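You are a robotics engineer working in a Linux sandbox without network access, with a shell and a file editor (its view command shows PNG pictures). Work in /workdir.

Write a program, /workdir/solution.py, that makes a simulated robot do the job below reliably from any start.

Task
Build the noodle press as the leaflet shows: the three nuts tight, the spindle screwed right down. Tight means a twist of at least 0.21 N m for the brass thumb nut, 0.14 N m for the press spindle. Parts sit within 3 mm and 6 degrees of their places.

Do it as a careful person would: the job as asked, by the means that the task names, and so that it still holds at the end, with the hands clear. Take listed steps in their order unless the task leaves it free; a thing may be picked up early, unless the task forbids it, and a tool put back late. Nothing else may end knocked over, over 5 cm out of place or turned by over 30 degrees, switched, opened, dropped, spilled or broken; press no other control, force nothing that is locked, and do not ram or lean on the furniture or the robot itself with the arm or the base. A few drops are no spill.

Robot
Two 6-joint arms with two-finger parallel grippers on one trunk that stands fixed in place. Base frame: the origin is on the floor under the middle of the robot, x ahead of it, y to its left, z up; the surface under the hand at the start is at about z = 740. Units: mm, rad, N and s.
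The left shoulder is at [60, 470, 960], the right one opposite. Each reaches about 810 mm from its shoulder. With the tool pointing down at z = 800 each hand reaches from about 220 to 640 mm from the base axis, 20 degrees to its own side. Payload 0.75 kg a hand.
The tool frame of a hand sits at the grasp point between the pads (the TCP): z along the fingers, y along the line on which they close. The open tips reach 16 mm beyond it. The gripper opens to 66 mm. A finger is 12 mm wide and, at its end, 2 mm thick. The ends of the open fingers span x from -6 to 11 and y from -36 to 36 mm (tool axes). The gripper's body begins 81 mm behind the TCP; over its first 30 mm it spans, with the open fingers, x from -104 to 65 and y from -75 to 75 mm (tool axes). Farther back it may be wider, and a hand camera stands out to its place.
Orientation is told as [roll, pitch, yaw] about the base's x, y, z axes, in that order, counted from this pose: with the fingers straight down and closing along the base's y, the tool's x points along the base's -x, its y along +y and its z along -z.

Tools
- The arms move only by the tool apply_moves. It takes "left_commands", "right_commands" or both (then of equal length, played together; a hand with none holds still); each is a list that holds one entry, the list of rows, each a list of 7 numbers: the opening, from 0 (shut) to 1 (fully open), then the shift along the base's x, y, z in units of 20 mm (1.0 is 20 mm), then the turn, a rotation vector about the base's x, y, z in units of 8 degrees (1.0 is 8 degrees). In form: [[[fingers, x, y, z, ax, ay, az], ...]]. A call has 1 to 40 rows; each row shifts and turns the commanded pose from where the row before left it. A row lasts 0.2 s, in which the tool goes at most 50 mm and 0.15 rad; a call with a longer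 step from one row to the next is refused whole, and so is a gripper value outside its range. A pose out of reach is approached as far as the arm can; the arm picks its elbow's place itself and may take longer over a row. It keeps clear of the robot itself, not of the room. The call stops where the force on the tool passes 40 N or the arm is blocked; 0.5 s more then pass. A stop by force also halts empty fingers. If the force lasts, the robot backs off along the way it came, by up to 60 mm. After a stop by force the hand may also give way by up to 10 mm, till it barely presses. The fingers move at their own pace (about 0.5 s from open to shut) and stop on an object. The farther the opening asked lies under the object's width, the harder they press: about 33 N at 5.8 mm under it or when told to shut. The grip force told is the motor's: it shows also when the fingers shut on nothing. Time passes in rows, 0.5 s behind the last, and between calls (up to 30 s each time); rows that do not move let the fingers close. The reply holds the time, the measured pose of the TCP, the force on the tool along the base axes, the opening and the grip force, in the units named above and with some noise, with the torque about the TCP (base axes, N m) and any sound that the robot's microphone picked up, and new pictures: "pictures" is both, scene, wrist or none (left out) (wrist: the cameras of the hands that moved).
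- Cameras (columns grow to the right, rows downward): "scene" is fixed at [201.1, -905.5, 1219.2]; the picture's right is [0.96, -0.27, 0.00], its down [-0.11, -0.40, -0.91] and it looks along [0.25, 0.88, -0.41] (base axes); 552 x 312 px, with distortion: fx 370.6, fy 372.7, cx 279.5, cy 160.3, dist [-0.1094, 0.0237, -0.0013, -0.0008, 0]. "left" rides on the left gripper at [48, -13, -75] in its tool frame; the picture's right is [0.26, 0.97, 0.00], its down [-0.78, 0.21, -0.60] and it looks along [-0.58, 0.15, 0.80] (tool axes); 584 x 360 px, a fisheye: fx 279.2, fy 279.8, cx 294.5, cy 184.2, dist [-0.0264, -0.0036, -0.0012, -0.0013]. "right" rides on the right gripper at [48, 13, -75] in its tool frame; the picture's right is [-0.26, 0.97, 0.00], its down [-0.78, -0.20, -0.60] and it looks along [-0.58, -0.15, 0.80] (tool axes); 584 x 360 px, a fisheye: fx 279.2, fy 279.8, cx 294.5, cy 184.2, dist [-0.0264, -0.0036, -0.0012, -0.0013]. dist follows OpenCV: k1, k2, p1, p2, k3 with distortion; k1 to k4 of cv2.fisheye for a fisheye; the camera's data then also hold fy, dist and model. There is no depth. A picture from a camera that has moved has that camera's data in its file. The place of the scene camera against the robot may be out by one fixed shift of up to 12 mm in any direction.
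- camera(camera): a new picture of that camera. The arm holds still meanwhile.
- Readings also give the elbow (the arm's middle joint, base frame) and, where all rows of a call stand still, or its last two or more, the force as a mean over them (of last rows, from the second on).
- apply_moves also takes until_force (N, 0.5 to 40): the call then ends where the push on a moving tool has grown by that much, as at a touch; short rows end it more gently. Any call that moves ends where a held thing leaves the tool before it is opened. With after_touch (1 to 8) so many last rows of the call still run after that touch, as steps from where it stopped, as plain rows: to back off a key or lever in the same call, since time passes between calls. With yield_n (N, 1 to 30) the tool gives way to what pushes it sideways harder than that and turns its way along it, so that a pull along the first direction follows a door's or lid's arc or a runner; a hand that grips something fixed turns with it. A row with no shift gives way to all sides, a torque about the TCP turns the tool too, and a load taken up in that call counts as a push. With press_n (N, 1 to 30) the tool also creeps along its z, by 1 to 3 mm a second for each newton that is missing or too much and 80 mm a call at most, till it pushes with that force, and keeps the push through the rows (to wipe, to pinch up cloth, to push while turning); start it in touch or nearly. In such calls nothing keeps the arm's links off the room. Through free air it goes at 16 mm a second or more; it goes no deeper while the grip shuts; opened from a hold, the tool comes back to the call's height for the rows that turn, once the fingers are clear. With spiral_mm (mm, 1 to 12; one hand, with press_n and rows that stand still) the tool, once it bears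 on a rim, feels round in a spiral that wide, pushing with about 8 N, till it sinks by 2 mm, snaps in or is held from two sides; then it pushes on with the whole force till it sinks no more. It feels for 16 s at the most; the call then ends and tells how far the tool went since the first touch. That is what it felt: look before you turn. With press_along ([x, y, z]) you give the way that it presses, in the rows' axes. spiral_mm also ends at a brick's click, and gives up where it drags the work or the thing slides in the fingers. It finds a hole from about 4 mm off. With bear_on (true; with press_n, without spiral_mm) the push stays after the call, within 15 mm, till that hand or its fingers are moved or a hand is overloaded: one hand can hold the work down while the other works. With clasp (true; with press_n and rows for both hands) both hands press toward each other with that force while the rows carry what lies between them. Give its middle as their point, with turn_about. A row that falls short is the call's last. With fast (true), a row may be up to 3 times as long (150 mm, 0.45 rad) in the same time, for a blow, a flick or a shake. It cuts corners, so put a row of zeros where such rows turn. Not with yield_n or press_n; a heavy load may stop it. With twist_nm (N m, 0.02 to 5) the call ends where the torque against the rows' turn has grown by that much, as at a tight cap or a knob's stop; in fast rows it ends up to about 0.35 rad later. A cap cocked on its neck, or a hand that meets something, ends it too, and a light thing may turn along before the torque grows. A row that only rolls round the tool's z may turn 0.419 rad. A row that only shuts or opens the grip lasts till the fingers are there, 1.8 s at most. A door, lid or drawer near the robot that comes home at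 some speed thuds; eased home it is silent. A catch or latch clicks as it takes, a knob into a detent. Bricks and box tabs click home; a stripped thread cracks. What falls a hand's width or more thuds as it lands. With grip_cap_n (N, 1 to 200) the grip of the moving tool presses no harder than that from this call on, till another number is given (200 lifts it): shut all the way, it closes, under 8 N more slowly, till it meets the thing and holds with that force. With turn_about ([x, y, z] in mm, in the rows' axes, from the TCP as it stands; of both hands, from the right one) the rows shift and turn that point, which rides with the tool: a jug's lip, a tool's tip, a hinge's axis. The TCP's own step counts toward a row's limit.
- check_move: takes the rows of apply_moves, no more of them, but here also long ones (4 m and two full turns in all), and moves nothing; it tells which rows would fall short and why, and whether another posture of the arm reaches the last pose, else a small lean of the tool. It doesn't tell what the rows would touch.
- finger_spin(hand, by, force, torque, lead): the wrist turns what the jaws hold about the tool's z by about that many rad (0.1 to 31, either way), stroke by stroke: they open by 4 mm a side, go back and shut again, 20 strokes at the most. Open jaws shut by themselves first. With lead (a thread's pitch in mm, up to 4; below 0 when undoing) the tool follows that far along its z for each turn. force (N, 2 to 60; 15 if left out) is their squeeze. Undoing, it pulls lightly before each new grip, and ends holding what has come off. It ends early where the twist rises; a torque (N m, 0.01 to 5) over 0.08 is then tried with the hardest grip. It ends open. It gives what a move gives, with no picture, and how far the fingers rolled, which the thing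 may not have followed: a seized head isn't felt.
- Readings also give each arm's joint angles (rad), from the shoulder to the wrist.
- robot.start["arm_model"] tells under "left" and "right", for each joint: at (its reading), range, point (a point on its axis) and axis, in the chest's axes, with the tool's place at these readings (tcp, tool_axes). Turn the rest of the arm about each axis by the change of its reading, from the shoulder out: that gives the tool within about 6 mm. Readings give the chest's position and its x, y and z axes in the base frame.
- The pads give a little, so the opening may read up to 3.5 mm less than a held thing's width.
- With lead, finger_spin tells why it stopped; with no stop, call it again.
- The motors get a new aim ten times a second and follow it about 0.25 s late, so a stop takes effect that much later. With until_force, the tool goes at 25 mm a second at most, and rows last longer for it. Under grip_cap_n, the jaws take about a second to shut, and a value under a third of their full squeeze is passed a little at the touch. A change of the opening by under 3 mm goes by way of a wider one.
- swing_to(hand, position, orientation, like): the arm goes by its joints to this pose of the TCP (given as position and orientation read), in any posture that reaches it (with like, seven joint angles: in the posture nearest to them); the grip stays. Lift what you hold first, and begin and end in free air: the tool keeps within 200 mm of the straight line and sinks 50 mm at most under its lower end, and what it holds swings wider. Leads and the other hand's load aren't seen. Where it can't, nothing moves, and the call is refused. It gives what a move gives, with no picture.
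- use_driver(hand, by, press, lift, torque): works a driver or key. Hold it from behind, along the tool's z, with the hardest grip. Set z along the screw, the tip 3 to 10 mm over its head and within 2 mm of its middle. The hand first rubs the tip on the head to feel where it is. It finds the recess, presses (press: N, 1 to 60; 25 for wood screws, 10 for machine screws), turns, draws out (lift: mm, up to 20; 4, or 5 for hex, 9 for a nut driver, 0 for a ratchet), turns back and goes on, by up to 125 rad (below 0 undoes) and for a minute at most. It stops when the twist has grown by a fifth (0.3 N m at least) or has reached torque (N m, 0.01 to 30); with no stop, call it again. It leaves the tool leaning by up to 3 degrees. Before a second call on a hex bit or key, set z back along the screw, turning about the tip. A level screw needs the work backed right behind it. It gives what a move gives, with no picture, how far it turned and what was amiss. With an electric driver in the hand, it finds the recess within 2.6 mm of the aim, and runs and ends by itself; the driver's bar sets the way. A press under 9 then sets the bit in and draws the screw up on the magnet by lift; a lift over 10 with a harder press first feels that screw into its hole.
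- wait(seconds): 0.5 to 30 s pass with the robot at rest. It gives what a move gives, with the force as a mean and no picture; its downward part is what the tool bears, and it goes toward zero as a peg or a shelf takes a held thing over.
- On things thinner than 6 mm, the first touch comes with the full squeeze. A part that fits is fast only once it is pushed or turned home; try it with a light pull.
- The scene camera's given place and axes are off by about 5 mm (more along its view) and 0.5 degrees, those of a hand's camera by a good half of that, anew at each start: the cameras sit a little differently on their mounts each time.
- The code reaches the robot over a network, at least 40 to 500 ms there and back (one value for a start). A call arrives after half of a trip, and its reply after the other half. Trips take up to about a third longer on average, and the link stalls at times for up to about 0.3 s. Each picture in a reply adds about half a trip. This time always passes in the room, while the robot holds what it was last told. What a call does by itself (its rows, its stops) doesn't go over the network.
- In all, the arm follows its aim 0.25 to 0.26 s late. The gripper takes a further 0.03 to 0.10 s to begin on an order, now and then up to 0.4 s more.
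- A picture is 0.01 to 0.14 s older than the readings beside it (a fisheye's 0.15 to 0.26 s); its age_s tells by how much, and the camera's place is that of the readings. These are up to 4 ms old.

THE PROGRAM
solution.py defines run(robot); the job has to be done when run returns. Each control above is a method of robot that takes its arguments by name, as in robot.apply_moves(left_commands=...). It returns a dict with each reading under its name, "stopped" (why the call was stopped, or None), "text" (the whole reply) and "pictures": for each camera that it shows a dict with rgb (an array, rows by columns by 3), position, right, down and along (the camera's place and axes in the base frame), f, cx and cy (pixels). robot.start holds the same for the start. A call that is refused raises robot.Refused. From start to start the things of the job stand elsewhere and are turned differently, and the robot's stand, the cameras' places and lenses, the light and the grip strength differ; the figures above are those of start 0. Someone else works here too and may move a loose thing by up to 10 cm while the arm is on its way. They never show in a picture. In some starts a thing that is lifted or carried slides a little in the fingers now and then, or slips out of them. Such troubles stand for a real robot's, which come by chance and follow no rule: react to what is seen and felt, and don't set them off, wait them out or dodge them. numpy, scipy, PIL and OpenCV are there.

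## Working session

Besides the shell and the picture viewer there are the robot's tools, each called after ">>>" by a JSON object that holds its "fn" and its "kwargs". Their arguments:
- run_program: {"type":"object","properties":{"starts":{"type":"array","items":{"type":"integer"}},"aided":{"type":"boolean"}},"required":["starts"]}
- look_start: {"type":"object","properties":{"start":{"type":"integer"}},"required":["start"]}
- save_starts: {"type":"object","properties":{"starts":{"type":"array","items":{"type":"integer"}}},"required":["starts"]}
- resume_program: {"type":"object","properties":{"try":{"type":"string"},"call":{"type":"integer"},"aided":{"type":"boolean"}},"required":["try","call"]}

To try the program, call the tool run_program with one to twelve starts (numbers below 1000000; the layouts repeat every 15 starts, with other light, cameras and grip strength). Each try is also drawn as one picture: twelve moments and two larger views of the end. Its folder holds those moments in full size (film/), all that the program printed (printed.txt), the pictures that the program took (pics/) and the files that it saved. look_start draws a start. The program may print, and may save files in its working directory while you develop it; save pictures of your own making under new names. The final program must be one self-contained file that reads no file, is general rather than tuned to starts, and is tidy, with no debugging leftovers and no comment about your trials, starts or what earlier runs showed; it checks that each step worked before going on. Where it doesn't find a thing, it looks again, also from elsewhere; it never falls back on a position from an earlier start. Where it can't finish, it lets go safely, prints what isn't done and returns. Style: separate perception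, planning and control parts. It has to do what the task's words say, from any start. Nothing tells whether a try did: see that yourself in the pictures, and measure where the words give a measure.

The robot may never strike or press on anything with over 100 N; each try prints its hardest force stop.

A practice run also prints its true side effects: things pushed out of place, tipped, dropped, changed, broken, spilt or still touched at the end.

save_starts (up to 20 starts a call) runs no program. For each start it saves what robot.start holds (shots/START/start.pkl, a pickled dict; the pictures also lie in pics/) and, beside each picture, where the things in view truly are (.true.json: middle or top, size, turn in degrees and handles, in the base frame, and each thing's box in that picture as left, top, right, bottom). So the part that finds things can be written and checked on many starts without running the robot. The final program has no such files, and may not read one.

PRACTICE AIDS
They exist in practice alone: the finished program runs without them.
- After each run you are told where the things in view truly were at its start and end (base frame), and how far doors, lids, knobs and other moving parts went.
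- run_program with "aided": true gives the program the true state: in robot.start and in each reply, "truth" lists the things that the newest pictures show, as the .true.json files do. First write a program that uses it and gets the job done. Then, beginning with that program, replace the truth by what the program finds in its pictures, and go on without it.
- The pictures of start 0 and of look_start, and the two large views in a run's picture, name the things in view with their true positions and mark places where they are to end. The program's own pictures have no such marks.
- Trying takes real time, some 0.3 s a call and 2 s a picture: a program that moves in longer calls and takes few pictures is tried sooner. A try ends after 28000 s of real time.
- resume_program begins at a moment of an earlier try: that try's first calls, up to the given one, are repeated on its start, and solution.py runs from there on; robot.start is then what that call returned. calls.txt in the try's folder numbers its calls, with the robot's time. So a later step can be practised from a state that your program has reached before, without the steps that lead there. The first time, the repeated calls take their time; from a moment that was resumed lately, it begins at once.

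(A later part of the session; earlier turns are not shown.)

```bash
cd /workdir; sed -n 118,160p src/20_models.py; cat src/31_sweep.py src/32_ground.py
```

```text
        self.spokes, self.either_way = spokes, either_way
        skins = [solid.skin(grain) for solid in solids]
        self.skin, self.pieces = np.vstack(skins), [skin[np.unique((skin @ OUTWARDS.T).argmax(0))] for skin in skins]
        self.hull = self.skin[ConvexHull(self.skin).vertices]
        self.height, self.radius = self.skin[:, 2].max() - 0.1, length(self.skin[:, :2]).max()
        self.middle = Z * self.height / 2
        self.reach = length(self.skin - self.middle).max()

    def edges(self, eye, angle):
        """Points on the edges, about that angle apart as seen from the eye, and their tangents."""
        points, tangents = zip(*(solid.edges(eye, angle * max(60.0, length(solid.middle - eye))) for solid in self.solids))
        return np.vstack(points), np.vstack(tangents)

    def hides(self, points, eye):
        return np.any([solid.hides(points, eye) for solid in self.solids], 0)


ROD_CIRCLE, ROD_TOP, FOOT_RADIUS, FOOT_HEIGHT = 70.5, 149.4, 95.0, 13.0
SPOKES = [pose(rot_z(a)) for a in np.radians([90, 210, 330])]
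RODS = [spoke @ pose(p=X * ROD_CIRCLE) for spoke in SPOKES]

FOOT = Kind("press foot", [Tube(FOOT_RADIUS, (0, FOOT_HEIGHT)), Tube(38.2, (FOOT_HEIGHT + 0.1, 15), 35.7, ends=(1,))]
            + [Tube(4, (FOOT_HEIGHT + 0.1, 95), at=rod, ends=(0,)) for rod in RODS]
            + [Tube(4, (95, 147.3), at=rod, ends=()) for rod in RODS]
            + [Tube(3.25, (147.4, ROD_TOP), at=rod, ends=(1,)) for rod in RODS], "any", spokes=3, grain=5)
DISH = Kind("catch dish", [Tube((33.5, 44.4), (0, 23), (32.5, 41.9), floor=2.4)], "any", rests=(0, 180))
LONG_SLEEVE = Kind("long steel sleeve", [Tube(9.05, (0, 60), 4.6)], "any", 3, either_way=True, rests=(0, 90))
HOLDER = Kind("red cup holder", [Tube(39.2, (0, 8), 29.7)] + [Tube(13, (0, 8), 4.7, at=rod) for rod in RODS]
              + [Block((36, -8.8, 0), (63, 8.8, 8), spoke) for spoke in SPOKES], "red", spokes=3, either_way=True)
CUP = Kind("brass cup", [Tube(27.7, (0, 50), 25.4, floor=3), Tube(33.3, (28, 32), 27.65)], "brass", rests=(0, 79, 107, 180))
PISTON = Kind("piston", [Tube(24.55, (0, 12)), Tube(8, (12.1, 62))], "any", rests=(0, 108))
SHORT_SLEEVE = Kind("short black sleeve", [Tube(9.25, (0, 45), 4.6)], "dark", 3, either_way=True, rests=(0, 90))
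BRIDGE = Kind("blue bridge", [Tube(15.15, (0, 24), 6.3)] + [Tube(13.1, (0, 9), 4.5, at=rod) for rod in RODS]
              + [Block((11, -8.9, 0), (63, 8.9, 9), spoke) for spoke in SPOKES], "blue", spokes=3, rests=(0, 180))
NUT = Kind("brass thumb nut", [Tube(14.5, (4, 15), 4.15), Tube(9, (0, 3.9), 4.15, ends=(0,))], "brass", 3, rests=(0, 90, 180))
SPINDLE = Kind("press spindle", [Tube(4.8, (0, 15), ends=(0,)), Tube(5.8, (15, 28), ends=()), Tube(10.9, (28, 63)), Tube(10.1, (63.1, 64), ends=(1,)),
                                 Tube(6.5, (-50, 50), at=pose(rot_x(np.pi / 2), Z * 53.6))], "any", spokes=2, rests=(0, 86))
PARTS = [DISH, LONG_SLEEVE, HOLDER, CUP, PISTON, SHORT_SLEEVE, BRIDGE, NUT, SPINDLE]
SLEEVES = [LONG_SLEEVE, SHORT_SLEEVE]
SNUG_PARTS = [*SLEEVES, HOLDER, BRIDGE]

BOARD_HALF = np.array([165.0, 140.0])
BOARD = Kind("parts board", [Block((*-BOARD_HALF, 0), (*BOARD_HALF, BOARD_Z - TABLE_Z), axes=(0, 1))], "wood", spokes=2, grain=30)


def sweep(views, thing, shifts, blockers=(), spacing=6.0):
    """How well the views' edges agree with the thing at each shift from its pose, from 0 to 1."""
    total, count = np.zeros(len(shifts)), 20
    for view in views:
        points, tangents = view.edges(thing, blockers, spacing)
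        if len(points) > 3:
            pixels, slopes = view.slopes(points)
            nx, ny = edge_normals(slopes, tangents).T
            field = sampled(view.grain, pixels + (shifts @ slopes.reshape(-1, 3).T).reshape(len(shifts), -1, 2))
            total += field.reshape(len(shifts), -1) @ np.stack([nx * nx - ny * ny, 2 * nx * ny], 1).ravel()
            count += len(points)
    return total / count


def edge_tally(views, thing, blockers):
    """How much of the thing's edges the views bear out, and how much there is of them; edges that coincide count once."""
    tally = np.zeros(2)
    for view in views:
        points, tangents = view.edges(thing, blockers, 1.5)
        if len(points) > 3:
            pixels, slopes = view.slopes(points)
            nx, ny = edge_normals(slopes, tangents).T
            agreement = (sampled(view.grain, pixels) * np.stack([nx * nx - ny * ny, 2 * nx * ny], 1)).sum(1)
            weights = 1 / np.exp(-0.5 * (length(pixels[:, None] - pixels) / 1.8) ** 2).sum(1)
            tally += agreement @ weights, weights.sum()
    return tally


def move_to_best(views, thing, poses, shifts, blockers=(), spacing=6.0, doubt=0.0):
    """Moves the thing to whichever of the poses, each tried at all shifts, fits best; doubt is taken off the scores."""
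    scores = []
    for T in poses:
        thing.move_to(T)
        scores.append(sweep(views, thing, shifts, blockers, spacing))
    which, shift = np.unravel_index(np.argmax(np.array(scores) - doubt), (len(poses), len(shifts)))
    thing.move_to(shifted(poses[which], shifts[shift]))


# ======================================================================================
# Perception: the foot and the boards, which also calibrate the arms
# ======================================================================================

WORK_LOW, WORK_HIGH = np.array([170.0, -700.0]), np.array([760.0, 580.0])
DISC = Kind("foot's disc", FOOT.solids[:1], "iron", grain=30)
WOOD_HUE = (0.37, 0.03)


class Plan:
    """A grid over the table, on which the views can be laid over each other."""

    def __init__(self, cell, low=WORK_LOW, high=WORK_HIGH):
        axes = [np.arange(a, b, cell) for a, b in zip(low, high)]
        self.cell, self.xy = cell, grid(*axes).reshape(len(axes[0]), len(axes[1]), 2)

    def at(self, z):
        return np.dstack([self.xy, np.full(self.xy.shape[:2], z)])

    def mosaic(self, views, images, z):
        """The mean of one image for each view at height z; near views count more."""
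        points, total, weights = self.at(z), 0.0, 0.0
        for view, image in zip(views, images):
            pixels = view.project(points)
            weight = view.shows(pixels) * np.minimum(1, 350 / length(points - view.eye)) ** 3
            total, weights = total + sampled(image, pixels) * weight, weights + weight
        return (total / (weights + 0.3)).astype(np.float32)

    def peak(self, values):
        return self.xy.reshape(-1, 2)[np.argmax(values)]


def hues(colours, view):
    """How warm, how greenish and how light each of a view's colours is."""
    red, green, blue = np.moveaxis(colours / view.white + 0.03, -1, 0)
    return np.stack([np.log(red / blue), np.log(green / np.sqrt(red * blue)), np.maximum(red, np.maximum(green, blue))], -1)


def on_boards(boards, points, margin=0.0):
    """Which of the points lie over a board that is widened by the margin."""
    local = [carried(inverse(board.T), points)[..., :2] for board in boards]
    return np.any([(abs(p) < BOARD_HALF + margin).all(-1) for p in local], 0)


def balance(views, boards=()):
    """Notes in each view the hue that bare table has there; without boards, one rough hue for all the views."""
    points, found = Plan(10, (250, -640), (640, 520)).at(TABLE_Z + 5).reshape(-1, 3), []
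    for view in views:
        pixels = view.project(points)
        values = hues(sampled(view.smooth, pixels), view)
        if boards:
            values[on_boards(boards, points), :2] -= WOOD_HUE
        found.append(values[view.shows(pixels) & (values[:, 2] > 0.65), :2])
    overall = np.percentile(np.vstack(found + [[(0.3, 0.06)]]), 50 if boards else 30, axis=0)
    for view, values in zip(views, found):
        view.table_hue = np.median(values, 0) if boards and len(values) > 40 else overall


def likeness(colours, view, material):
    """How much each of a view's colours looks like a material, from 0 to 1."""
    warm, greenish, light = np.moveaxis(hues(colours, view) - [*view.table_hue, 0], -1, 0)
    tests = {
        "iron": lambda: ramp(light, 0.78, 0.48),
        "dark": lambda: ramp(light, 0.62, 0.38),
        "wood": lambda: ramp(warm, 0.08, 0.35) * ramp(light, 0.4, 0.55),
        "red": lambda: ramp(greenish, -0.09, -0.24),
        "blue": lambda: ramp(warm, -0.35, -0.6),
        "brass": lambda: np.maximum(ramp(greenish, 0.09, 0.22), ramp(colours[..., 1] / view.white, 1.1, 1.25)),
        "paper": lambda: ramp(warm, -0.04, -0.14) * ramp(light, 0.38, 0.62),
        "any": lambda: np.ones_like(light),
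    }
    return tests[material]().astype(np.float32)


def outline_gaps(maps):
    """A measure for `adjust` that seeks the step into a region, which carries from far off."""

    def gaps(view, thing, pixels, normals, sigma):
        outwards = np.sign(((pixels - view.project(thing.middle)) * normals).sum(1))
        width = int(4 + sigma / 2)
        offsets = span(2.5 * sigma + width, 1.0)
        values = np.cumsum(profiles(maps[view, thing.kind], pixels, normals * outwards[:, None], offsets), 1)
        shown = np.cumsum(~view.shows(pixels[:, None] + (normals * outwards[:, None])[:, None] * offsets[:, None]), 1)
        step = (2 * values[:, width:-width] - values[:, :-2 * width] - values[:, 2 * width:]) / width
        step *= shown[:, 2 * width:] == shown[:, :-2 * width]
        best = (step * np.exp(-0.5 * (offsets[width:-width] / (1.5 * sigma)) ** 2)).argmax(1)
        return (offsets[width:-width][best] + 0.5) * outwards, ramp(step[np.arange(len(best)), best], 0.15, 0.5) * 0.3

    return gaps


def find_ground(views):
    """Finds the foot and the two boards, and calibrates the arms on them."""
    calibrations = list({view.calibration: None for view in views})
    for calibration in calibrations:
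        balance([view for view in views if view.calibration is calibration])
    maps = {(view, kind): likeness(view.smooth, view, kind.colour) for view in views for kind in (DISC, BOARD)}
    plan = Plan(5)
    dark, wood = (plan.mosaic(views, [maps[view, kind] for view in views], BOARD_Z) for kind in (DISC, BOARD))
    radius = length(grid(span(140, 5), span(140, 5))).reshape(57, 57)
    template = (radius < 80) / (radius < 80).sum() - (radius > 110) * (radius < 140) / ((radius > 110) * (radius < 140)).sum()
    centre = plan.peak(cv2.filter2D(dark, -1, template) * (plan.xy[..., 0] > 280) * (abs(plan.xy[..., 1]) < 400))
    loose = np.array([1e-4, 1e-4, 0.15, 40, 40, 0.05])
    disc = Thing(DISC, pose(p=(*centre, TABLE_Z)), loose)
    cover = cv2.boxFilter(wood, -1, tuple((BOARD_HALF[::-1] * 2 / plan.cell).astype(int).tolist()), borderType=cv2.BORDER_CONSTANT)
    boards = [Thing(BOARD, pose(p=(*plan.peak(cover * (side * (plan.xy[..., 1] - centre[1]) > 150)), TABLE_Z)), loose) for side in (1, -1)]
    adjust(views, [disc, *boards], (20, 20, 16, 12, 10, 8, 6, 5, 4, 3, 2), calibrations=calibrations, gaps=outline_gaps(maps))
    poses = [disc.T @ pose(rot_z(a)) for a in np.radians(np.arange(0, 120, 2.0))]
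    foot = Thing(FOOT, disc.T)
    move_to_best(views, foot, poses, grid(span(1.5, 1.5), span(1.5, 1.5), [0]), spacing=14)
    foot.expect(loose)
    adjust(views, [foot, *boards], (3, 2, 1.5, 1.2, 1, 1), calibrations=calibrations)
    balance(views, boards)
    return foot, boards


def find_table_edge(views):
    """The x at which the table begins: where the light rises most sharply all along."""
    plan = Plan(3, (110, -500), (340, 450))
    light = plan.mosaic(views, [np.minimum(view.smooth[..., 1] / view.white, 1) for view in views], TABLE_Z)
    return plan.xy[np.argmax(np.median(light[3:] - light[:-3], 1)) + 1, 0, 0]


def find_leaflet(views, boards):
    """Finds the leaflet, which leans back behind the gap between the boards."""
    maps = {(view, LEAFLET): likeness(view.smooth, view, LEAFLET.colour) for view in views}
    between = np.mean([board.middle for board in boards], 0)
    plan = Plan(5, (between[0] + 120, between[1] - 300), (between[0] + 420, between[1] + 300))
    paper = plan.mosaic(views, [maps[view, LEAFLET] for view in views], BOARD_Z)
    step = np.outer(np.sign(span(30, 5)), np.ones(81))
    base = plan.peak(cv2.filter2D(paper, -1, step, borderType=cv2.BORDER_REPLICATE) * (abs(plan.xy[..., 1] - between[1]) < 100))
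    fits = {}
    for start in [base, *(between[:2] + [ahead, 0] for ahead in (200, 240, 280))]:
        leaflet = Thing(LEAFLET, pose(p=(*start, TABLE_Z)), [1e-4, 1e-4, 0.15, 30, 30, 0.05])
        adjust(views, [leaflet], (16, 12, 10, 8, 6, 4, 3, 2), cameras=False, gaps=outline_gaps(maps))
        fits[leaflet] = adjust(views, [leaflet], (3, 2, 1.5), cameras=False)[leaflet][0]
        if fits[leaflet] > 0.5:
            break
    return max(fits, key=fits.get)
```

```bash
cd /workdir; cat src/34_parts.py src/36_scene.py
```

```text
# ======================================================================================
# Perception: finding the loose parts
# ======================================================================================

FREE = np.array([0.15, 0.15, 0.15, 5.0, 5.0, 4.0])
ASKEW = np.array([0.04, 0.04, 0.04, 2.0, 2.0, 1.0])
CLEARLY_SEEN = 0.36
NUT_TURNED_OVER = pose(rot_y(np.pi), Z * sum(NUT.solids[0].z))


class Relief:
    """The views' edges laid over each other at each height, in which a shape is sought at all places at once."""

    RISE, MARGIN = 10 / 3, 45

    def __init__(self, views, plan, boards):
        self.views, self.plan, self.layers = views, plan, {}
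        self.board_rims = on_boards(boards, plan.at(0), 5) & ~on_boards(boards, plan.at(0), -4)

    def layer(self, level):
        if level not in self.layers:
            points, total, weights = self.plan.at(TABLE_Z + level * self.RISE), 0.0, 0.0
            for view in self.views:
                pixels = view.project(points)
                along_x, along_y = np.gradient(pixels @ [1, 1j])
                weight = view.shows(pixels) * np.minimum(1, 300 / length(points - view.eye)) ** 4
                total = total + sampled(view.grain, pixels) @ [1, -1j] * np.exp(2j * np.angle(along_x + 1j * along_y)) * weight
                weights = weights + weight
            field = np.pad(total / (weights + 0.1) * np.where(self.board_rims & (level < 5), 0.3, 1), self.MARGIN)
            self.layers[level] = field.real.astype(np.float32), field.imag.astype(np.float32)
        return self.layers[level]

    def match(self, kind, T):
        """For each place, how well the edges agree with the outline from above of a kind posed about the origin."""
        above = carried(inverse(T), Z * 1e5)
        points, tangents = kind.edges(above, (2.5 + kind.reach / 9) / length(above))
        seen = ~kind.hides(points, above)
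        points, turns = carried(T, points[seen]), -(unit(tangents[seen] @ T[:2, :3].T) @ [1, 1j]) ** 2
        cells = np.round((points - Z * TABLE_Z) / [self.plan.cell, self.plan.cell, self.RISE]).astype(int) + [self.MARGIN, self.MARGIN, 0]
        rows, columns = self.plan.xy.shape[:2]
        total = np.zeros((rows, columns), np.float32)
        for (i, j, level), turn in zip(cells, turns):
            for field, weight in zip(self.layer(level), (turn.real, turn.imag)):
                cv2.scaleAdd(field[i:i + rows, j:j + columns], weight, total, total)
        return total / (len(points) + 2)


def resting(kind, R):
    """The pose of a turned kind with its middle over the origin and its lowest point at height 0."""
    return pose(R, np.r_[-(R @ kind.middle)[:2], -(kind.hull @ R[2]).min() - 0.1])


def attitudes(kind, tilt):
    """The ways in which a kind can face at a tilt given in degrees."""
    step, sine = 9.0 / kind.reach, abs(math.sin(math.radians(tilt)))
    period = np.pi if kind.either_way and tilt == 90 else TURN
    yaws = np.linspace(0, period, int(period * min(1, 1.5 * sine) / step) + 1, endpoint=False)
    spins = np.arange(0, TURN / kind.spokes, step) if kind.spokes and sine < 0.9 else [0.0]
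    return [resting(kind, rot_z(yaw) @ rot_y(math.radians(tilt)) @ rot_z(spin)) for yaw in yaws for spin in spins]


def likely_poses(relief, kind, tilts, boards, known):
    """The poses at which a kind matches best, apart from each other and from the known things."""
    plan = relief.plan
    poses = [shifted(T, Z * ground) for tilt in tilts for T in attitudes(kind, tilt) for ground in (TABLE_Z, BOARD_Z)[:1 + (tilt in kind.rests)]]
    raised = on_boards(boards, plan.at(0), 8)
    for foot in (thing for thing in known if thing.kind is FOOT):
        raised |= length(plan.xy - foot.T[:2, 3]) < FOOT_RADIUS
    barred = {False: on_boards(boards, plan.at(0), -kind.reach - 5), True: ~raised}
    best, which = np.zeros(plan.xy.shape[:2]), np.zeros(plan.xy.shape[:2], int)
    for index, T in enumerate(poses):
        score = relief.match(kind, T) * ~barred[carried(T, kind.hull)[:, 2].min() > TABLE_Z + 5]
        which[score > best] = index
        best = np.maximum(best, score)
    for thing in known:
        for piece in thing.kind.pieces if thing.kind in (*PARTS, LEAFLET) and thing.kind is not DISH else ():
            cells = (carried(thing.T, piece)[:, :2] - plan.xy[0, 0]) / plan.cell
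            cv2.fillConvexPoly(best, cv2.convexHull(cells[:, ::-1].round().astype(np.int32)), 0)
    for _ in range(2 * kind.count + 3):
        spot = plan.peak(best)
        if best.max() > 0.1:
            yield shifted(poses[which.flat[best.argmax()]], (*spot, 0))
        best[length(plan.xy - spot) < 14] = 0


def closest_views(views, point, count):
    showing = [view for view in views if view.shows(view.project(point))]
    return sorted(showing, key=lambda view: length(point - view.eye))[:count]


def colour_share(views, thing, blockers):
    """How much of what should show of the thing has its colour."""
    points, values = thing.skin[::3], [np.zeros(5)]
    for view in views:
        pixels = view.project(points[view.unhidden(points, {thing, *blockers})])
        values.append(likeness(sampled(view.smooth, pixels), view, thing.kind.colour))
    return float(np.concatenate(values).mean())


def seat(thing, boards):
    """Puts a thing that rests in one of its usual ways exactly on its ground; else leaves it as it was seen."""
    kind = thing.kind
    if kind.either_way and thing.T[2, 2] < 0:
        thing.T = thing.T @ pose(rot_y(np.pi), 2 * kind.middle)
    axis, tilt = thing.T[:3, 2], tilt_of(thing.T)
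    rest = min(np.radians(kind.rests), key=lambda usual: abs(usual - tilt))
    T = resting(kind, swing(axis, rot_z(heading(axis)) @ rot_y(rest)[:, 2]) @ thing.T[:3, :3])
    bottom = (thing.middle - carried(T, kind.middle))[2]
    ground = min((TABLE_Z, BOARD_Z), key=lambda z: abs(z - bottom))
    backed = on_boards(boards, thing.middle, 4 if ground == BOARD_Z else -4) == (ground == BOARD_Z)
    if backed and abs(bottom - ground) < 4.5 and abs(tilt - rest) < 0.02 + 2.0 / kind.reach:
        thing.T = shifted(T, (*thing.middle[:2], ground))
    thing.expect(FLAT if tilt_of(thing.T) < 1e-4 else ASKEW)


def evidence(views, thing, blockers):
    """How surely the views show the thing where it is thought to be, from 0 to 1."""
    edges = sweep(views, thing, np.zeros((1, 3)), blockers)[0]
    return edges * ramp(colour_share(views, thing, blockers), 0.0, 0.3)


def find_hub(views, thing, blockers):
    """Turns a nut over if the views show its small hub on the other side of its wheel; views along its axis tell less."""
    if thing.kind is NUT:
        end_on = all(abs(thing.T[:3, 2] @ unit(thing.middle - view.eye)) > 0.978 for view in views)
        others, other = [blocker for blocker in blockers if blocker is not thing], Thing(NUT, thing.T @ NUT_TURNED_OVER)
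        mine, theirs = (edge_tally(views, nut, others) for nut in (thing, other))
        if (theirs - mine) @ [1, -0.1] > (0.12 if end_on else 0.04) * mine[1]:
            thing.T = other.T


def sighting(views, kind, T, boards, known):
    """A thing fitted from a rough pose, and the evidence for it."""
    thing = Thing(kind, T, FREE)
    near = closest_views(views, thing.middle, 7)
    adjust(near, [thing], (3, 2.5, 2, 1.5, 1.2, 1), known, cameras=False)
    find_hub(near, thing, known)
    seat(thing, boards)
    adjust(near, [thing], (1.5, 1), known, cameras=False)
    sunk = ground_under(boards, thing.skin) - thing.skin[:, 2]
    return evidence(near, thing, known) * ramp(sunk.max(), 12, 4), thing


def sharpened(views, kind, T, known):
    """The pose close to a rough one at which the views agree best with a kind."""
    thing = Thing(kind, T)
    hinge = pose(p=thing.middle)
    poses = [hinge @ pose(rot_z(yaw)) @ inverse(hinge) @ T for yaw in span(0.24, 0.08)]
    move_to_best(closest_views(views, thing.middle, 7), thing, poses, grid(span(3.6, 1.2), span(3.6, 1.2), span(1.2, 1.2)), known)
    return thing.T


def ground_under(boards, points):
    return np.where(on_boards(boards, points, -3), BOARD_Z, TABLE_Z)


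def overlap(a, b):
    """Whether two things would lie in each other."""
    if length(a.middle - b.middle) > a.kind.reach + b.kind.reach or b.kind.colour == "wood":
        return False
    return any((cKDTree(p.skin).query(q.skin, distance_upper_bound=3.0)[0] < 3.0).mean() > 0.15 for p, q in ((a, b), (b, a)))


def find_parts(views, wanted, plan, boards, known, hints=()):
    """Finds as many as it can of the wanted kinds, first as they usually rest, then askew, then in what room is left.

    Hints are sightings on the press, which count for more and may touch what is known.
    """
    relief, found, wanted = Relief(views, plan, boards), [], list(wanted)
    candidates, hinted = [(score + 0.08, thing) for score, thing in hints], [thing for _, thing in hints]
    for usual, askew, least in ((True, False, 0.6), (False, True, 0.46), (True, True, CLEARLY_SEEN)):
        for kind in dict.fromkeys(wanted):
            odd = (9, 18) if kind.spokes and not usual else range(15, 90 if kind.either_way or kind.spokes else 180, 15)
            for tilts in [[tilt] for tilt in kind.rests] * usual + [odd] * askew:
                poses = list(likely_poses(relief, kind, tilts, boards, known + found))
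                poses += [sharpened(views, kind, T, known + found) for T in poses if usual and askew]
                candidates += [sighting(views, kind, T, boards, known + found) for T in poses]
        for score, thing in sorted(candidates, key=lambda candidate: -candidate[0]):
            others = found if thing in hinted else known + found
            if score > least and thing.kind in wanted and not any(overlap(thing, other) for other in others):
                wanted.remove(thing.kind)
                found.append(thing)
    return found


# ======================================================================================
# Perception: keeping track of everything
# ======================================================================================

FAINTLY_SEEN = 0.22
UNDER_CAMERA = np.array([0.007, 0.007, 0.015, 4.0, 4.0, 2.0])
STANDING = np.array([1e-4, 1e-4, 0.05, 3.0, 3.0, 1.2])
IN_FINGERS = np.array([0.015, 0.15, 0.015, 4.0, 0.7, 4.0])
IN_ITS_SEAT = np.array([0.01, 0.01, 0.02, 1.5, 1.5, 0.5])
NEAR_ITS_SEAT = np.array([0.03, 0.03, 0.02, 1.5, 1.5, 2.0])
ON_ITS_THREAD = np.array([0.005, 0.005, 0.05, 0.4, 0.4, 2.0])
CLOSE_FIT = (2.5, 2, 1.5, 1.2, 1, 1)


def upright(T, z):
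    return pose(swing(T[:3, 2], Z) @ T[:3, :3], (*T[:2, 3], z))


def yawed(T, angles):
    return [nudged(T, np.r_[0, 0, angle, 0, 0, 0]) for angle in angles]


class Scene:
    """All that is known of the table: the foot with what is mounted on it, the loose parts and the fixtures."""

    def __init__(self, views):
        for calibration in {view.calibration for view in views}:
            calibrate_mount([view for view in views if view.calibration is calibration])
        for view in views:
            view.place()
        self.foot, self.boards = find_ground(views)
        if evidence(views, self.foot, ()) < CLEARLY_SEEN:
            raise Setback("the press foot was not found")
        self.fixtures = [find_leaflet(views, self.boards), Thing(PEGS, self.boards[0].T), Thing(STAND, self.boards[1].T)]
        middle = np.mean([board.middle[1] for board in self.boards])
        self.low, self.high = np.array([find_table_edge(views), middle - 620]), np.array([780, middle + 620])
        self.loose = []
        self.loose += find_parts(views, self.missing, self.plan(), self.boards, self.things)

    @property
    def things(self):
        return self.foot.group + self.loose + self.fixtures

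    @property
    def missing(self):
        known = [thing.kind for thing in self.things]
        return [kind for kind in PARTS for _ in range(kind.count - known.count(kind))]

    def mounted(self, kind):
        return [part for part in self.foot.riders if part.kind is kind]

    def cloud(self, without=()):
        """Points on all that a hand has to keep clear of."""
        return np.vstack([thing.skin for thing in self.things if thing not in without] + [ROBOT_STAND.skin]).astype(np.float32)

    def plan(self, centre=None, reach=np.inf):
        centre = self.low if centre is None else centre[:2]
        return Plan(2.5, np.clip(centre - reach, self.low, self.high - 50), np.clip(centre + reach, self.low + 50, self.high))

    def review(self, views, places, centre=None, reach=np.inf):
        """Checks what the views show against what is known, and seeks what has gone, also at places on the foot."""
        balance(views, self.boards)
        inside = [thing for thing in (self.foot, *self.loose) if centre is None or length(thing.middle[:2] - centre[:2]) < reach]
        for thing in inside:
            near = closest_views(views, thing.middle, 6)
            if thing is self.foot and len(near) > 1:
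                if self.track_foot(near) < CLEARLY_SEEN:
                    self.find_foot(views)
                self.foot.move_to(upright(self.foot.T, TABLE_Z))
                self.foot.expect(FLAT)
                adjust(near, [self.foot], CLOSE_FIT, self.things)
                self.review_dish(near)
            elif len(near) > 1 and self.track_part(near, thing) < CLEARLY_SEEN:
                self.loose.remove(thing)
        hints = [self.sighting_over(views, kind, self.foot.T @ T, heights) for kind, T, heights in places if kind in self.missing]
        self.loose += find_parts(views, self.missing, self.plan(centre, reach), self.boards, self.things, hints)

    def review_dish(self, views):
        """Counts the dish as loose again, with all that stands over it, if something has knocked it out of its shallow seat."""
        for dish in self.mounted(DISH) if not self.mounted(NUT) else ():
            before, score = dish.T, evidence(views, dish, self.things)
            clearer = self.track(views, dish, NEAR_ITS_SEAT, 45.0) > max(CLEARLY_SEEN, score + 0.1)
            if clearer and length((dish.T - self.foot.T)[:2, 3]) > 4.0:
                self.loose += [part for part in self.foot.riders if part.kind is not LONG_SLEEVE]
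                self.foot.riders = self.mounted(LONG_SLEEVE)
            else:
                dish.T = before

    def sighting_over(self, views, kind, seat, heights):
        """The evidence for a part in a seat, or stuck at about one of the heights above it, and that part."""
        part, near = Thing(kind, seat), closest_views(views, seat[:3, 3], 6)
        tips = np.outer(np.arange(0, np.pi, 0.06), Z) if kind is SPINDLE else np.vstack([np.zeros(3), circle(6) * 0.07, circle(8) * 0.15])
        twists = np.array([np.r_[tip, 0, 0, height] for tip in tips for height in heights])
        shifts = grid(span(1.5, 1.5), span(1.5, 1.5), span(7.5, 1.5))
        move_to_best(near, part, [nudged(seat, twist) for twist in twists], shifts, self.things, doubt=0.2 * length(twists[:, None, :2]))
        part.expect(ASKEW)
        adjust(near, [part], CLOSE_FIT, self.things, cameras=False)
        return evidence(near, part, self.things), part

    def find_foot(self, views):
        """Seeks the foot after someone has moved it."""
        plan, old = self.plan(self.foot.middle, 160), upright(self.foot.T, TABLE_Z)
        spot = plan.peak(Relief(views, plan, self.boards).match(DISC, pose(p=Z * TABLE_Z)))
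        poses = yawed(pose(old[:3, :3], (*spot, TABLE_Z)), span(TURN / 6, 0.025))
        move_to_best(views, self.foot, poses, grid(span(3, 1.5), span(3, 1.5), [0]), spacing=12)
        if self.track_foot(views) < FAINTLY_SEEN:
            self.foot.move_to(old)
            raise Setback("the press foot was not found")

    def track(self, views, thing, spread, reach, yaws=(0.0,)):
        """Refits a thing that should be near where it was; it stays there unless the views bear out the fit."""
        balance(views, self.boards)
        before, shifts = thing.T, grid(span(reach, 1.0), span(reach, 1.0), [0])
        move_to_best(views, thing, yawed(before, yaws), shifts, self.things, doubt=0.003 * length(shifts) + 0.5 * np.abs(yaws)[:, None])
        thing.expect(spread)
        adjust(views, [thing], CLOSE_FIT, self.things, cameras=False)
        score = evidence(views, thing, self.things)
        if score < FAINTLY_SEEN:
            thing.move_to(before)
        return score

    def track_foot(self, views, reach=9.0):
        self.foot.move_to(upright(self.foot.T, TABLE_Z))
        return self.track(views, self.foot, UNDER_CAMERA, reach, span(0.06, 0.015))

    def track_part(self, views, part):
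        level = tilt_of(part.T) < 0.01
        yaws = span(0.06, 0.02) if part.kind.spokes or not level else (0.0,)
        score = self.track(views, part, STANDING if level else ASKEW, 11.0, yaws)
        if score > CLEARLY_SEEN:
            find_hub(views, part, self.things)
        return score

    def track_held(self, view, part, in_hand):
        """Refits a held part, which may have slid, spun or swung in the fingers, seeking ever farther; returns the evidence for it."""
        balance([view], self.boards)
        tool, fits = view.tool, []
        pads = tool @ pose(p=(PAD_MIDDLE, 0, 8))
        for slide, spin, sway, trust in ((7, 0.24, 0.24, 0.0), (14, 0.48, 0.48, 0.0), (8, 0, 1.6, -0.1)):
            part.T, slides = tool @ in_hand, grid(span(slide, 0.8), span(1, 1), span(slide, 0.8))
            for hinge, turn, most in [(part.T, rot_z, spin)] * bool(part.kind.spokes and spin) + [(pads, rot_y, sway)]:
                angles = span(most, 0.03)
                poses = [hinge @ pose(turn(angle)) @ inverse(hinge) @ part.T for angle in angles]
                doubt = 0.06 * abs(angles)[:, None] / most + 0.042 * length(slides * [1, 3, 1]) / slide
                move_to_best([view], part, poses, slides @ tool[:3, :3].T, self.things, doubt=doubt)
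            part.expect(IN_FINGERS, pads)
            adjust([view], [part], (4, 3) + CLOSE_FIT, self.things, cameras=False)
            fits.append((evidence([view], part, self.things) + trust, part.T))
            if fits[-1][0] > CLEARLY_SEEN:
                find_hub([view], part, self.things)
                return fits[-1][0]
        score, part.T = max(fits, key=lambda fit: fit[0])
        return score

    def track_seated(self, view, part, seat, highest):
        """Fits a part that was let go over its seat, and may have stuck on its way down."""
        shifts = grid(span(2, 1.0), span(2, 1.0), np.arange(0, highest, 1.0))
        move_to_best([view], part, [seat], shifts, self.things, doubt=0.02 * length(shifts[:, :2]) + 0.001 * shifts[:, 2])
        part.expect(NEAR_ITS_SEAT)
        adjust([view], [part], CLOSE_FIT, self.things, cameras=False)
        return evidence([view], part, self.things)

    def track_screw(self, view, part, lowest):
        """Fits a nut or the spindle somewhere on its thread, above its lowest pose."""
        poses = yawed(lowest, np.arange(0, np.pi, 0.02) if part.kind.spokes else [0.0])
        shifts = grid(span(1, 1.0), span(1, 1.0), np.arange(-1, 18, 0.5))
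        move_to_best([view], part, poses, shifts, self.things, doubt=0.02 * length(shifts[:, :2]))
        part.expect(ON_ITS_THREAD)
        adjust([view], [part], CLOSE_FIT, self.things, cameras=False)
        return evidence([view], part, self.things)

    def follow_foot(self, view, rod, pin, turn):
        """Refits the foot after one of its rods was drawn to the pin, which turned it by about that much."""
        held = pose(rot_z(turn) @ (self.foot.T @ rod)[:3, :3], (*pin[:2], TABLE_Z))
        poses = [T @ inverse(rod) for T in yawed(held, span(0.6, 0.015))]
        move_to_best([view], self.foot, poses, grid(span(6, 1.5), span(6, 1.5), [0]), self.things, 10)
        return self.track_foot([view])
```

```bash
cd /workdir; sed -n 1,250p src/40_planning.py
```

```text
# ======================================================================================
# Planning: the leaflet's steps, and the ways to hold each part
# ======================================================================================

# `rest` and `entry` are heights of a part's underside above the table: in its seat, and where it first meets its guide.
# It is first pushed in by `probe`, and may be let go as far as `drop` above its rest.
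Step = collections.namedtuple("Step", "kind seats rest entry probe drop guide")
CENTRE = [np.eye(4)]
STEPS = [
    Step(DISH, CENTRE, 13, 15, 3.5, 0, FOOT),
    Step(LONG_SLEEVE, RODS, 13, ROD_TOP, 11, 45, FOOT),
    Step(HOLDER, CENTRE, 73, ROD_TOP, 8, 25, FOOT),
    Step(CUP, CENTRE, 53, 81, 11, 5, HOLDER),
    Step(PISTON, CENTRE, 56, 103, 10, 20, CUP),
    Step(SHORT_SLEEVE, RODS, 81, ROD_TOP, 11, 25, FOOT),
    Step(BRIDGE, CENTRE, 126, ROD_TOP, 10, 0, FOOT),
    Step(NUT, RODS, 143.5, ROD_TOP, 8.5, 0, FOOT),
    Step(SPINDLE, CENTRE, 131, 150, 11, 0, BRIDGE),
]
SET_DOWN = Step(None, (), 0, 8, 0, 0, None)
LOOKING_GAP = 16.0
# How far below, above and beside its rest a part may be seen and still sit in its seat.
SEAT_TOLERANCES = {DISH: (-4.5, 4.5, 2.5), LONG_SLEEVE: (-8, 8, 7), SHORT_SLEEVE: (-8, 8, 7), NUT: (-12, 3.3, 3.5), SPINDLE: (-12, 3.3, 3.5)}

Grip = collections.namedtuple("Grip", "tool width cost lean", defaults=(0.0, 0))
LEANS = (0, 12, -12, 24, -24, 36, -36, 48, -48, 60, -60, 75, -75, 90, -90)


def grips_at(tips, closing, width, depths, toward=-Z, leans=LEANS, cost=0.0, lean_cost=0.0, best_lean=0):
    """Grips whose fingertips reach down to a point of the part; a depth tells how far beyond the TCP they hold it."""
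    R = np.stack([np.cross(closing, toward), closing, toward], 1)
    grips = []
    for lean, depth in itertools.product(leans, depths):
        pad, turn = np.array([PAD_MIDDLE, 0, depth]), rot_y(math.radians(lean))
        beyond = max(turn[2] @ (FINGER_CORNERS[corner] - pad) for corner in ("toe", "heel"))
        tool = pose(R @ turn, tips - toward * beyond) @ pose(p=-pad)
        grips.append(Grip(tool, width, cost + 0.08 * (depth - depths[0]) + lean_cost * math.radians(lean - best_lean) ** 2, lean))
    return grips


def all_grips():
    wall, bearings = rot_y(0.43), [rot_z(a) for a in np.radians([30, 12, 48])]
    shallow = dict(leans=(12, 0, 24, -12, 36), lean_cost=12, best_lean=11)
    grips = {
        DISH: [grips_at((43.4, 0, 23) - 16 * wall[:, 2], s * wall[:, 0], 2.6, [6], -wall[:, 2], LEANS[:7], lean_cost=2) for s in (1, -1)],
        LONG_SLEEVE: [grips_at((0, 0, 38), Y, 18, [3, 9, 13])],
        HOLDER: [grips_at(R @ (34.3, 0, 1), s * R[:, 0], 10, [12], **shallow) for R in bearings for s in (1, -1)]
        + [grips_at((0, 48, 1), s * X, 17.4, [12], cost=4, **shallow) for s in (1, -1)],
        CUP: [grips_at((0, 0, 34.5), Y, 55, [8, 12]), grips_at((0, 0, 22), Y, 55, [8], Z, cost=2)],
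        PISTON: [grips_at((0, 0, 42), Y, 16, [3, 9], lean_cost=0.5), grips_at((0, 0, 16), Y, 16, [6], cost=1)],
        SHORT_SLEEVE: [grips_at((0, 0, 23), Y, 18, [3, 9, 13])],
        BRIDGE: [grips_at((0, 0, 11), rot_z(a)[:, 0], 30, [9], leans=LEANS[:9], lean_cost=1) for a in np.arange(8) * TURN / 24],
        NUT: [grips_at((0, 0, 2), Y, 28, [9, 12], lean_cost=1, best_lean=6), grips_at((0, 0, 13.5), Y, 28, [12], Z, cost=2)],
        SPINDLE: [grips_at((0, 0, 42), X, 21.8, [6], leans=LEANS[:9])]
        + [grips_at((0, 21, 53.6) - 7 * rot_y(b)[:, 2], s * rot_y(b)[:, 0], 13, [9], -rot_y(b)[:, 2], LEANS[:5], cost=1.5)
           for b in span(1.4, 0.35) for s in (1, -1)],
    }
    return {kind: sum(groups, []) for kind, groups in grips.items()}


GRIPS = all_grips()


def alike_poses(kind, T, spokes):
    """Poses in which a part with so many spokes looks the same as at T."""
    spins = np.arange(spokes) * TURN / spokes if spokes else heading(T[2, :2]) + np.arange(24) * TURN / 24
    poses = [T @ pose(rot_z(spin)) for spin in spins]
    return poses + [P @ pose(rot_y(np.pi), 2 * kind.middle) for P in poses if kind.either_way]


def seat_spokes(step):
    return 3 if step.kind in (HOLDER, BRIDGE) else 0


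def squared_up(T, seat, spokes):
    """The pose in a seat that is nearest to the attitude T."""
    R = swing(T[:3, 2], seat[:3, 2]) @ T[:3, :3]
    if spokes:
        R = R @ rot_z(-wrapped(heading(R[:, 0] @ seat[:3, :3]), TURN / spokes))
    return pose(R, seat[:3, 3])


def holes_of(kind):
    return np.array([place[:3, 3] for place in (RODS if kind in (HOLDER, BRIDGE) else CENTRE)])


def entry_depths(step, T, seat):
    """How far each hole of a part at T has got on to its guide."""
    holes = holes_of(step.kind)
    off = carried(inverse(squared_up(T, seat, seat_spokes(step))) @ T, holes) - holes
    if step.kind is DISH:
        return np.where((length(off[:, :2]) < 2.3) & (off[:, 2] < 5), np.inf, 0.0)
    return np.where(length(off[:, :2]) < 5.0, step.entry - step.rest - off[:, 2], 0.0)


def levelled(kind, T):
    """The pose T of a part made level about its highest hole."""
    pivot, R = max(carried(T, holes_of(kind)), key=lambda hole: hole[2]), swing(T[:3, 2], Z)
    return pose(R, pivot - R @ pivot) @ T


def sits(step, T, seat):
    """Whether a part at T lies in its seat."""
    gap = twist_between(squared_up(T, seat, seat_spokes(step)), T)
    lowest, highest, aside = SEAT_TOLERANCES.get(step.kind, (-4.5, 4.5, 3.5))
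    level = length(gap[:2]) < 0.04 + 2.0 / step.kind.reach and abs(gap[2]) < 0.06
    return level and lowest < gap[5] < highest and length(gap[3:5]) < aside


def way_out(tool):
    """The direction nearest to straight up in which open fingers slide off what they held."""
    return unit(Z - tool[2, 1] * tool[:3, 1])


def hover_over(tool, part):
    """The pose above a grip from which the part is looked at."""
    tips = carried(tool, Z * FINGER_TIP)[2] - 5
    return shifted(tool, way_out(tool) * max(32.0, carried(part.T, part.kind.hull)[:, 2].max() + 10 - tips))


# ======================================================================================
# Planning: clearances and routes
# ======================================================================================

class Shape:
    """A set of convex pieces."""

    def __init__(self, pieces):
        planes = []
        for piece in pieces:
            normals = np.unique(np.vstack([ConvexHull(piece).equations[:, :3], np.eye(3), -np.eye(3)]).round(1), axis=0)
            planes.append(np.c_[unit(normals), (piece @ unit(normals).T).max(0)])
        self.planes, self.starts = np.vstack(planes).astype(np.float32), np.cumsum([0] + [len(p) for p in planes[:-1]])
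        self.corners = np.vstack(pieces)
        self.middle, self.half = (self.corners.max(0) + self.corners.min(0)) / 2, np.ptp(self.corners, axis=0) / 2

    def clearance(self, T, points, most=20.0):
        """How far at least the points lie from the shape at pose T."""
        local = (T[:3, :3].T.astype(np.float32) @ points.T) - (T[:3, 3] @ T[:3, :3]).astype(np.float32)[:, None]
        for axis in range(3):
            local = local[:, abs(local[axis] - self.middle[axis]) < self.half[axis] + most]
        if not local.size:
            return most
        return min(most, float(np.maximum.reduceat(self.planes[:, :3] @ local - self.planes[:, 3:], self.starts).min()))

    def headroom(self, T, boards):
        """How far the shape is above the table and the boards."""
        corners = carried(T, self.corners)
        return (corners[:, 2] - ground_under(boards, corners)).min()


@functools.lru_cache(maxsize=64)
def hand_shape(opening):
    return Shape([side for piece in FINGER_PIECES for side in on_fingers(piece, opening)] + HAND_PIECES)


@functools.cache
def part_shape(kind):
    return Shape(kind.pieces)


def tightness(clearance, roomy=12.0):
    return np.inf if clearance < 1.5 else 0.03 * max(0.0, roomy - clearance) ** 2


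def strain(q):
    """How awkward a posture is: a stretched arm or a straight wrist moves poorly."""
    if not within(WORKING_RANGE, q):
        return np.inf
    return 6 * max(0, 0.95 - q[2]) ** 2 + 5 * max(0, 0.6 - q[4]) ** 2 + 0.25 * q[3] ** 2 + 0.02 * q[5] ** 2


def cheapest(options, judge, bound=np.inf):
    """The least total cost among (cost, option) pairs, and its result; judge(option) gives a further cost and the result."""
    best = None
    for cost, option in sorted(options, key=lambda pair: pair[0]):
        if cost >= bound:
            break
        further, result = judge(option)
        if cost + further < bound:
            bound, best = cost + further, result
    return (np.inf if best is None else bound), best


def raised(calibration, q, rise):
    """Joint angles that lift the tool, drawn toward the shoulder as far as the arm needs for it."""
    tool = shifted(calibration.tool(q), Z * rise)
    inward = unit((SHOULDER[calibration.hand] - tool[:3, 3]) * [1, 1, 0])
    for pull in range(0, 160, 15):
        lifted = calibration.joints(shifted(tool, inward * pull))
        if lifted is not None and lifted[2] > 0.45 and abs(lifted - q).max() < 1.2 and abs(lifted[5]) < 2.93:
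            return lifted
    return None


def route(scene, calibration, start, end, opening, load=None, in_hand=None):
    """Stations in joint space from start to end, at the lowest height that is clear."""
    cloud = scene.cloud(without=[load])
    shapes = [(hand_shape(round(opening)), np.eye(4))] + ([(part_shape(load.kind), in_hand)] if load else [])

    def room(q):
        tool = calibration.tool(q)
        return min(min(shape.clearance(tool @ T, cloud), shape.headroom(tool @ T, scene.boards)) for shape, T in shapes)

    def shortfall(a, b, wanted):
        count = 2 + int(abs((b - a) * [1, 1, 1, 0.4, 0.4, 0.25]).max() / 0.03)
        worst = 0.0
        for q in np.linspace(a, b, count):
            worst = max(worst, wanted - room(q))
            if worst > max(wanted, 2.0):
                return np.inf
        return 40 * worst

    def lifts(q):
        wanted = min(16.0, room(q)) - 2.0
        tops = [(rise, raised(calibration, q, rise) if rise else q) for rise in (0, 25, 50, 80, 110, 145, 185, 230)]
        return [(rise + shortfall(q, top, wanted) * (rise > 0), top) for rise, top in tops if top is not None]

    pairs = [(a + b, (up, down)) for (a, up), (b, down) in itertools.product(lifts(start), lifts(end))]
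    stations = cheapest(pairs, lambda tops: (shortfall(*tops, 16.0), [*tops, end]))[1]
    if stations is None:
        raise Setback("no clear way for the %s arm" % calibration.hand)
    return stations


# ======================================================================================
# Planning: who takes a part, how, and where it goes
# ======================================================================================

Take = collections.namedtuple("Take", "T opening")
Put = collections.namedtuple("Put", "T drop seat")
Carry = collections.namedtuple("Carry", "hand part grip take put step")
RELEASE_GAP, DEAREST = 5.0, 16.0
RIM_MARKS = ring(FOOT_RADIUS, FOOT_HEIGHT, 25)
FOOT_MARKS = np.vstack([RIM_MARKS] + [carried(rod, grid([0], [0], np.linspace(30, ROD_TOP + 1, 9))) for rod in RODS])


def nearest_hand(point):
    return min(HANDS, key=lambda hand: length(point[:2] - SHOULDER[hand][:2]))


class Planner:
    def __init__(self, scene, calibrations):
        self.scene, self.calibrations, self.failures = scene, calibrations, collections.Counter()

    def effort(self, hand, tool, above):
        """The cost of working at a tool pose and at another above it."""
        if tool[2, 2] > -0.3:
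```

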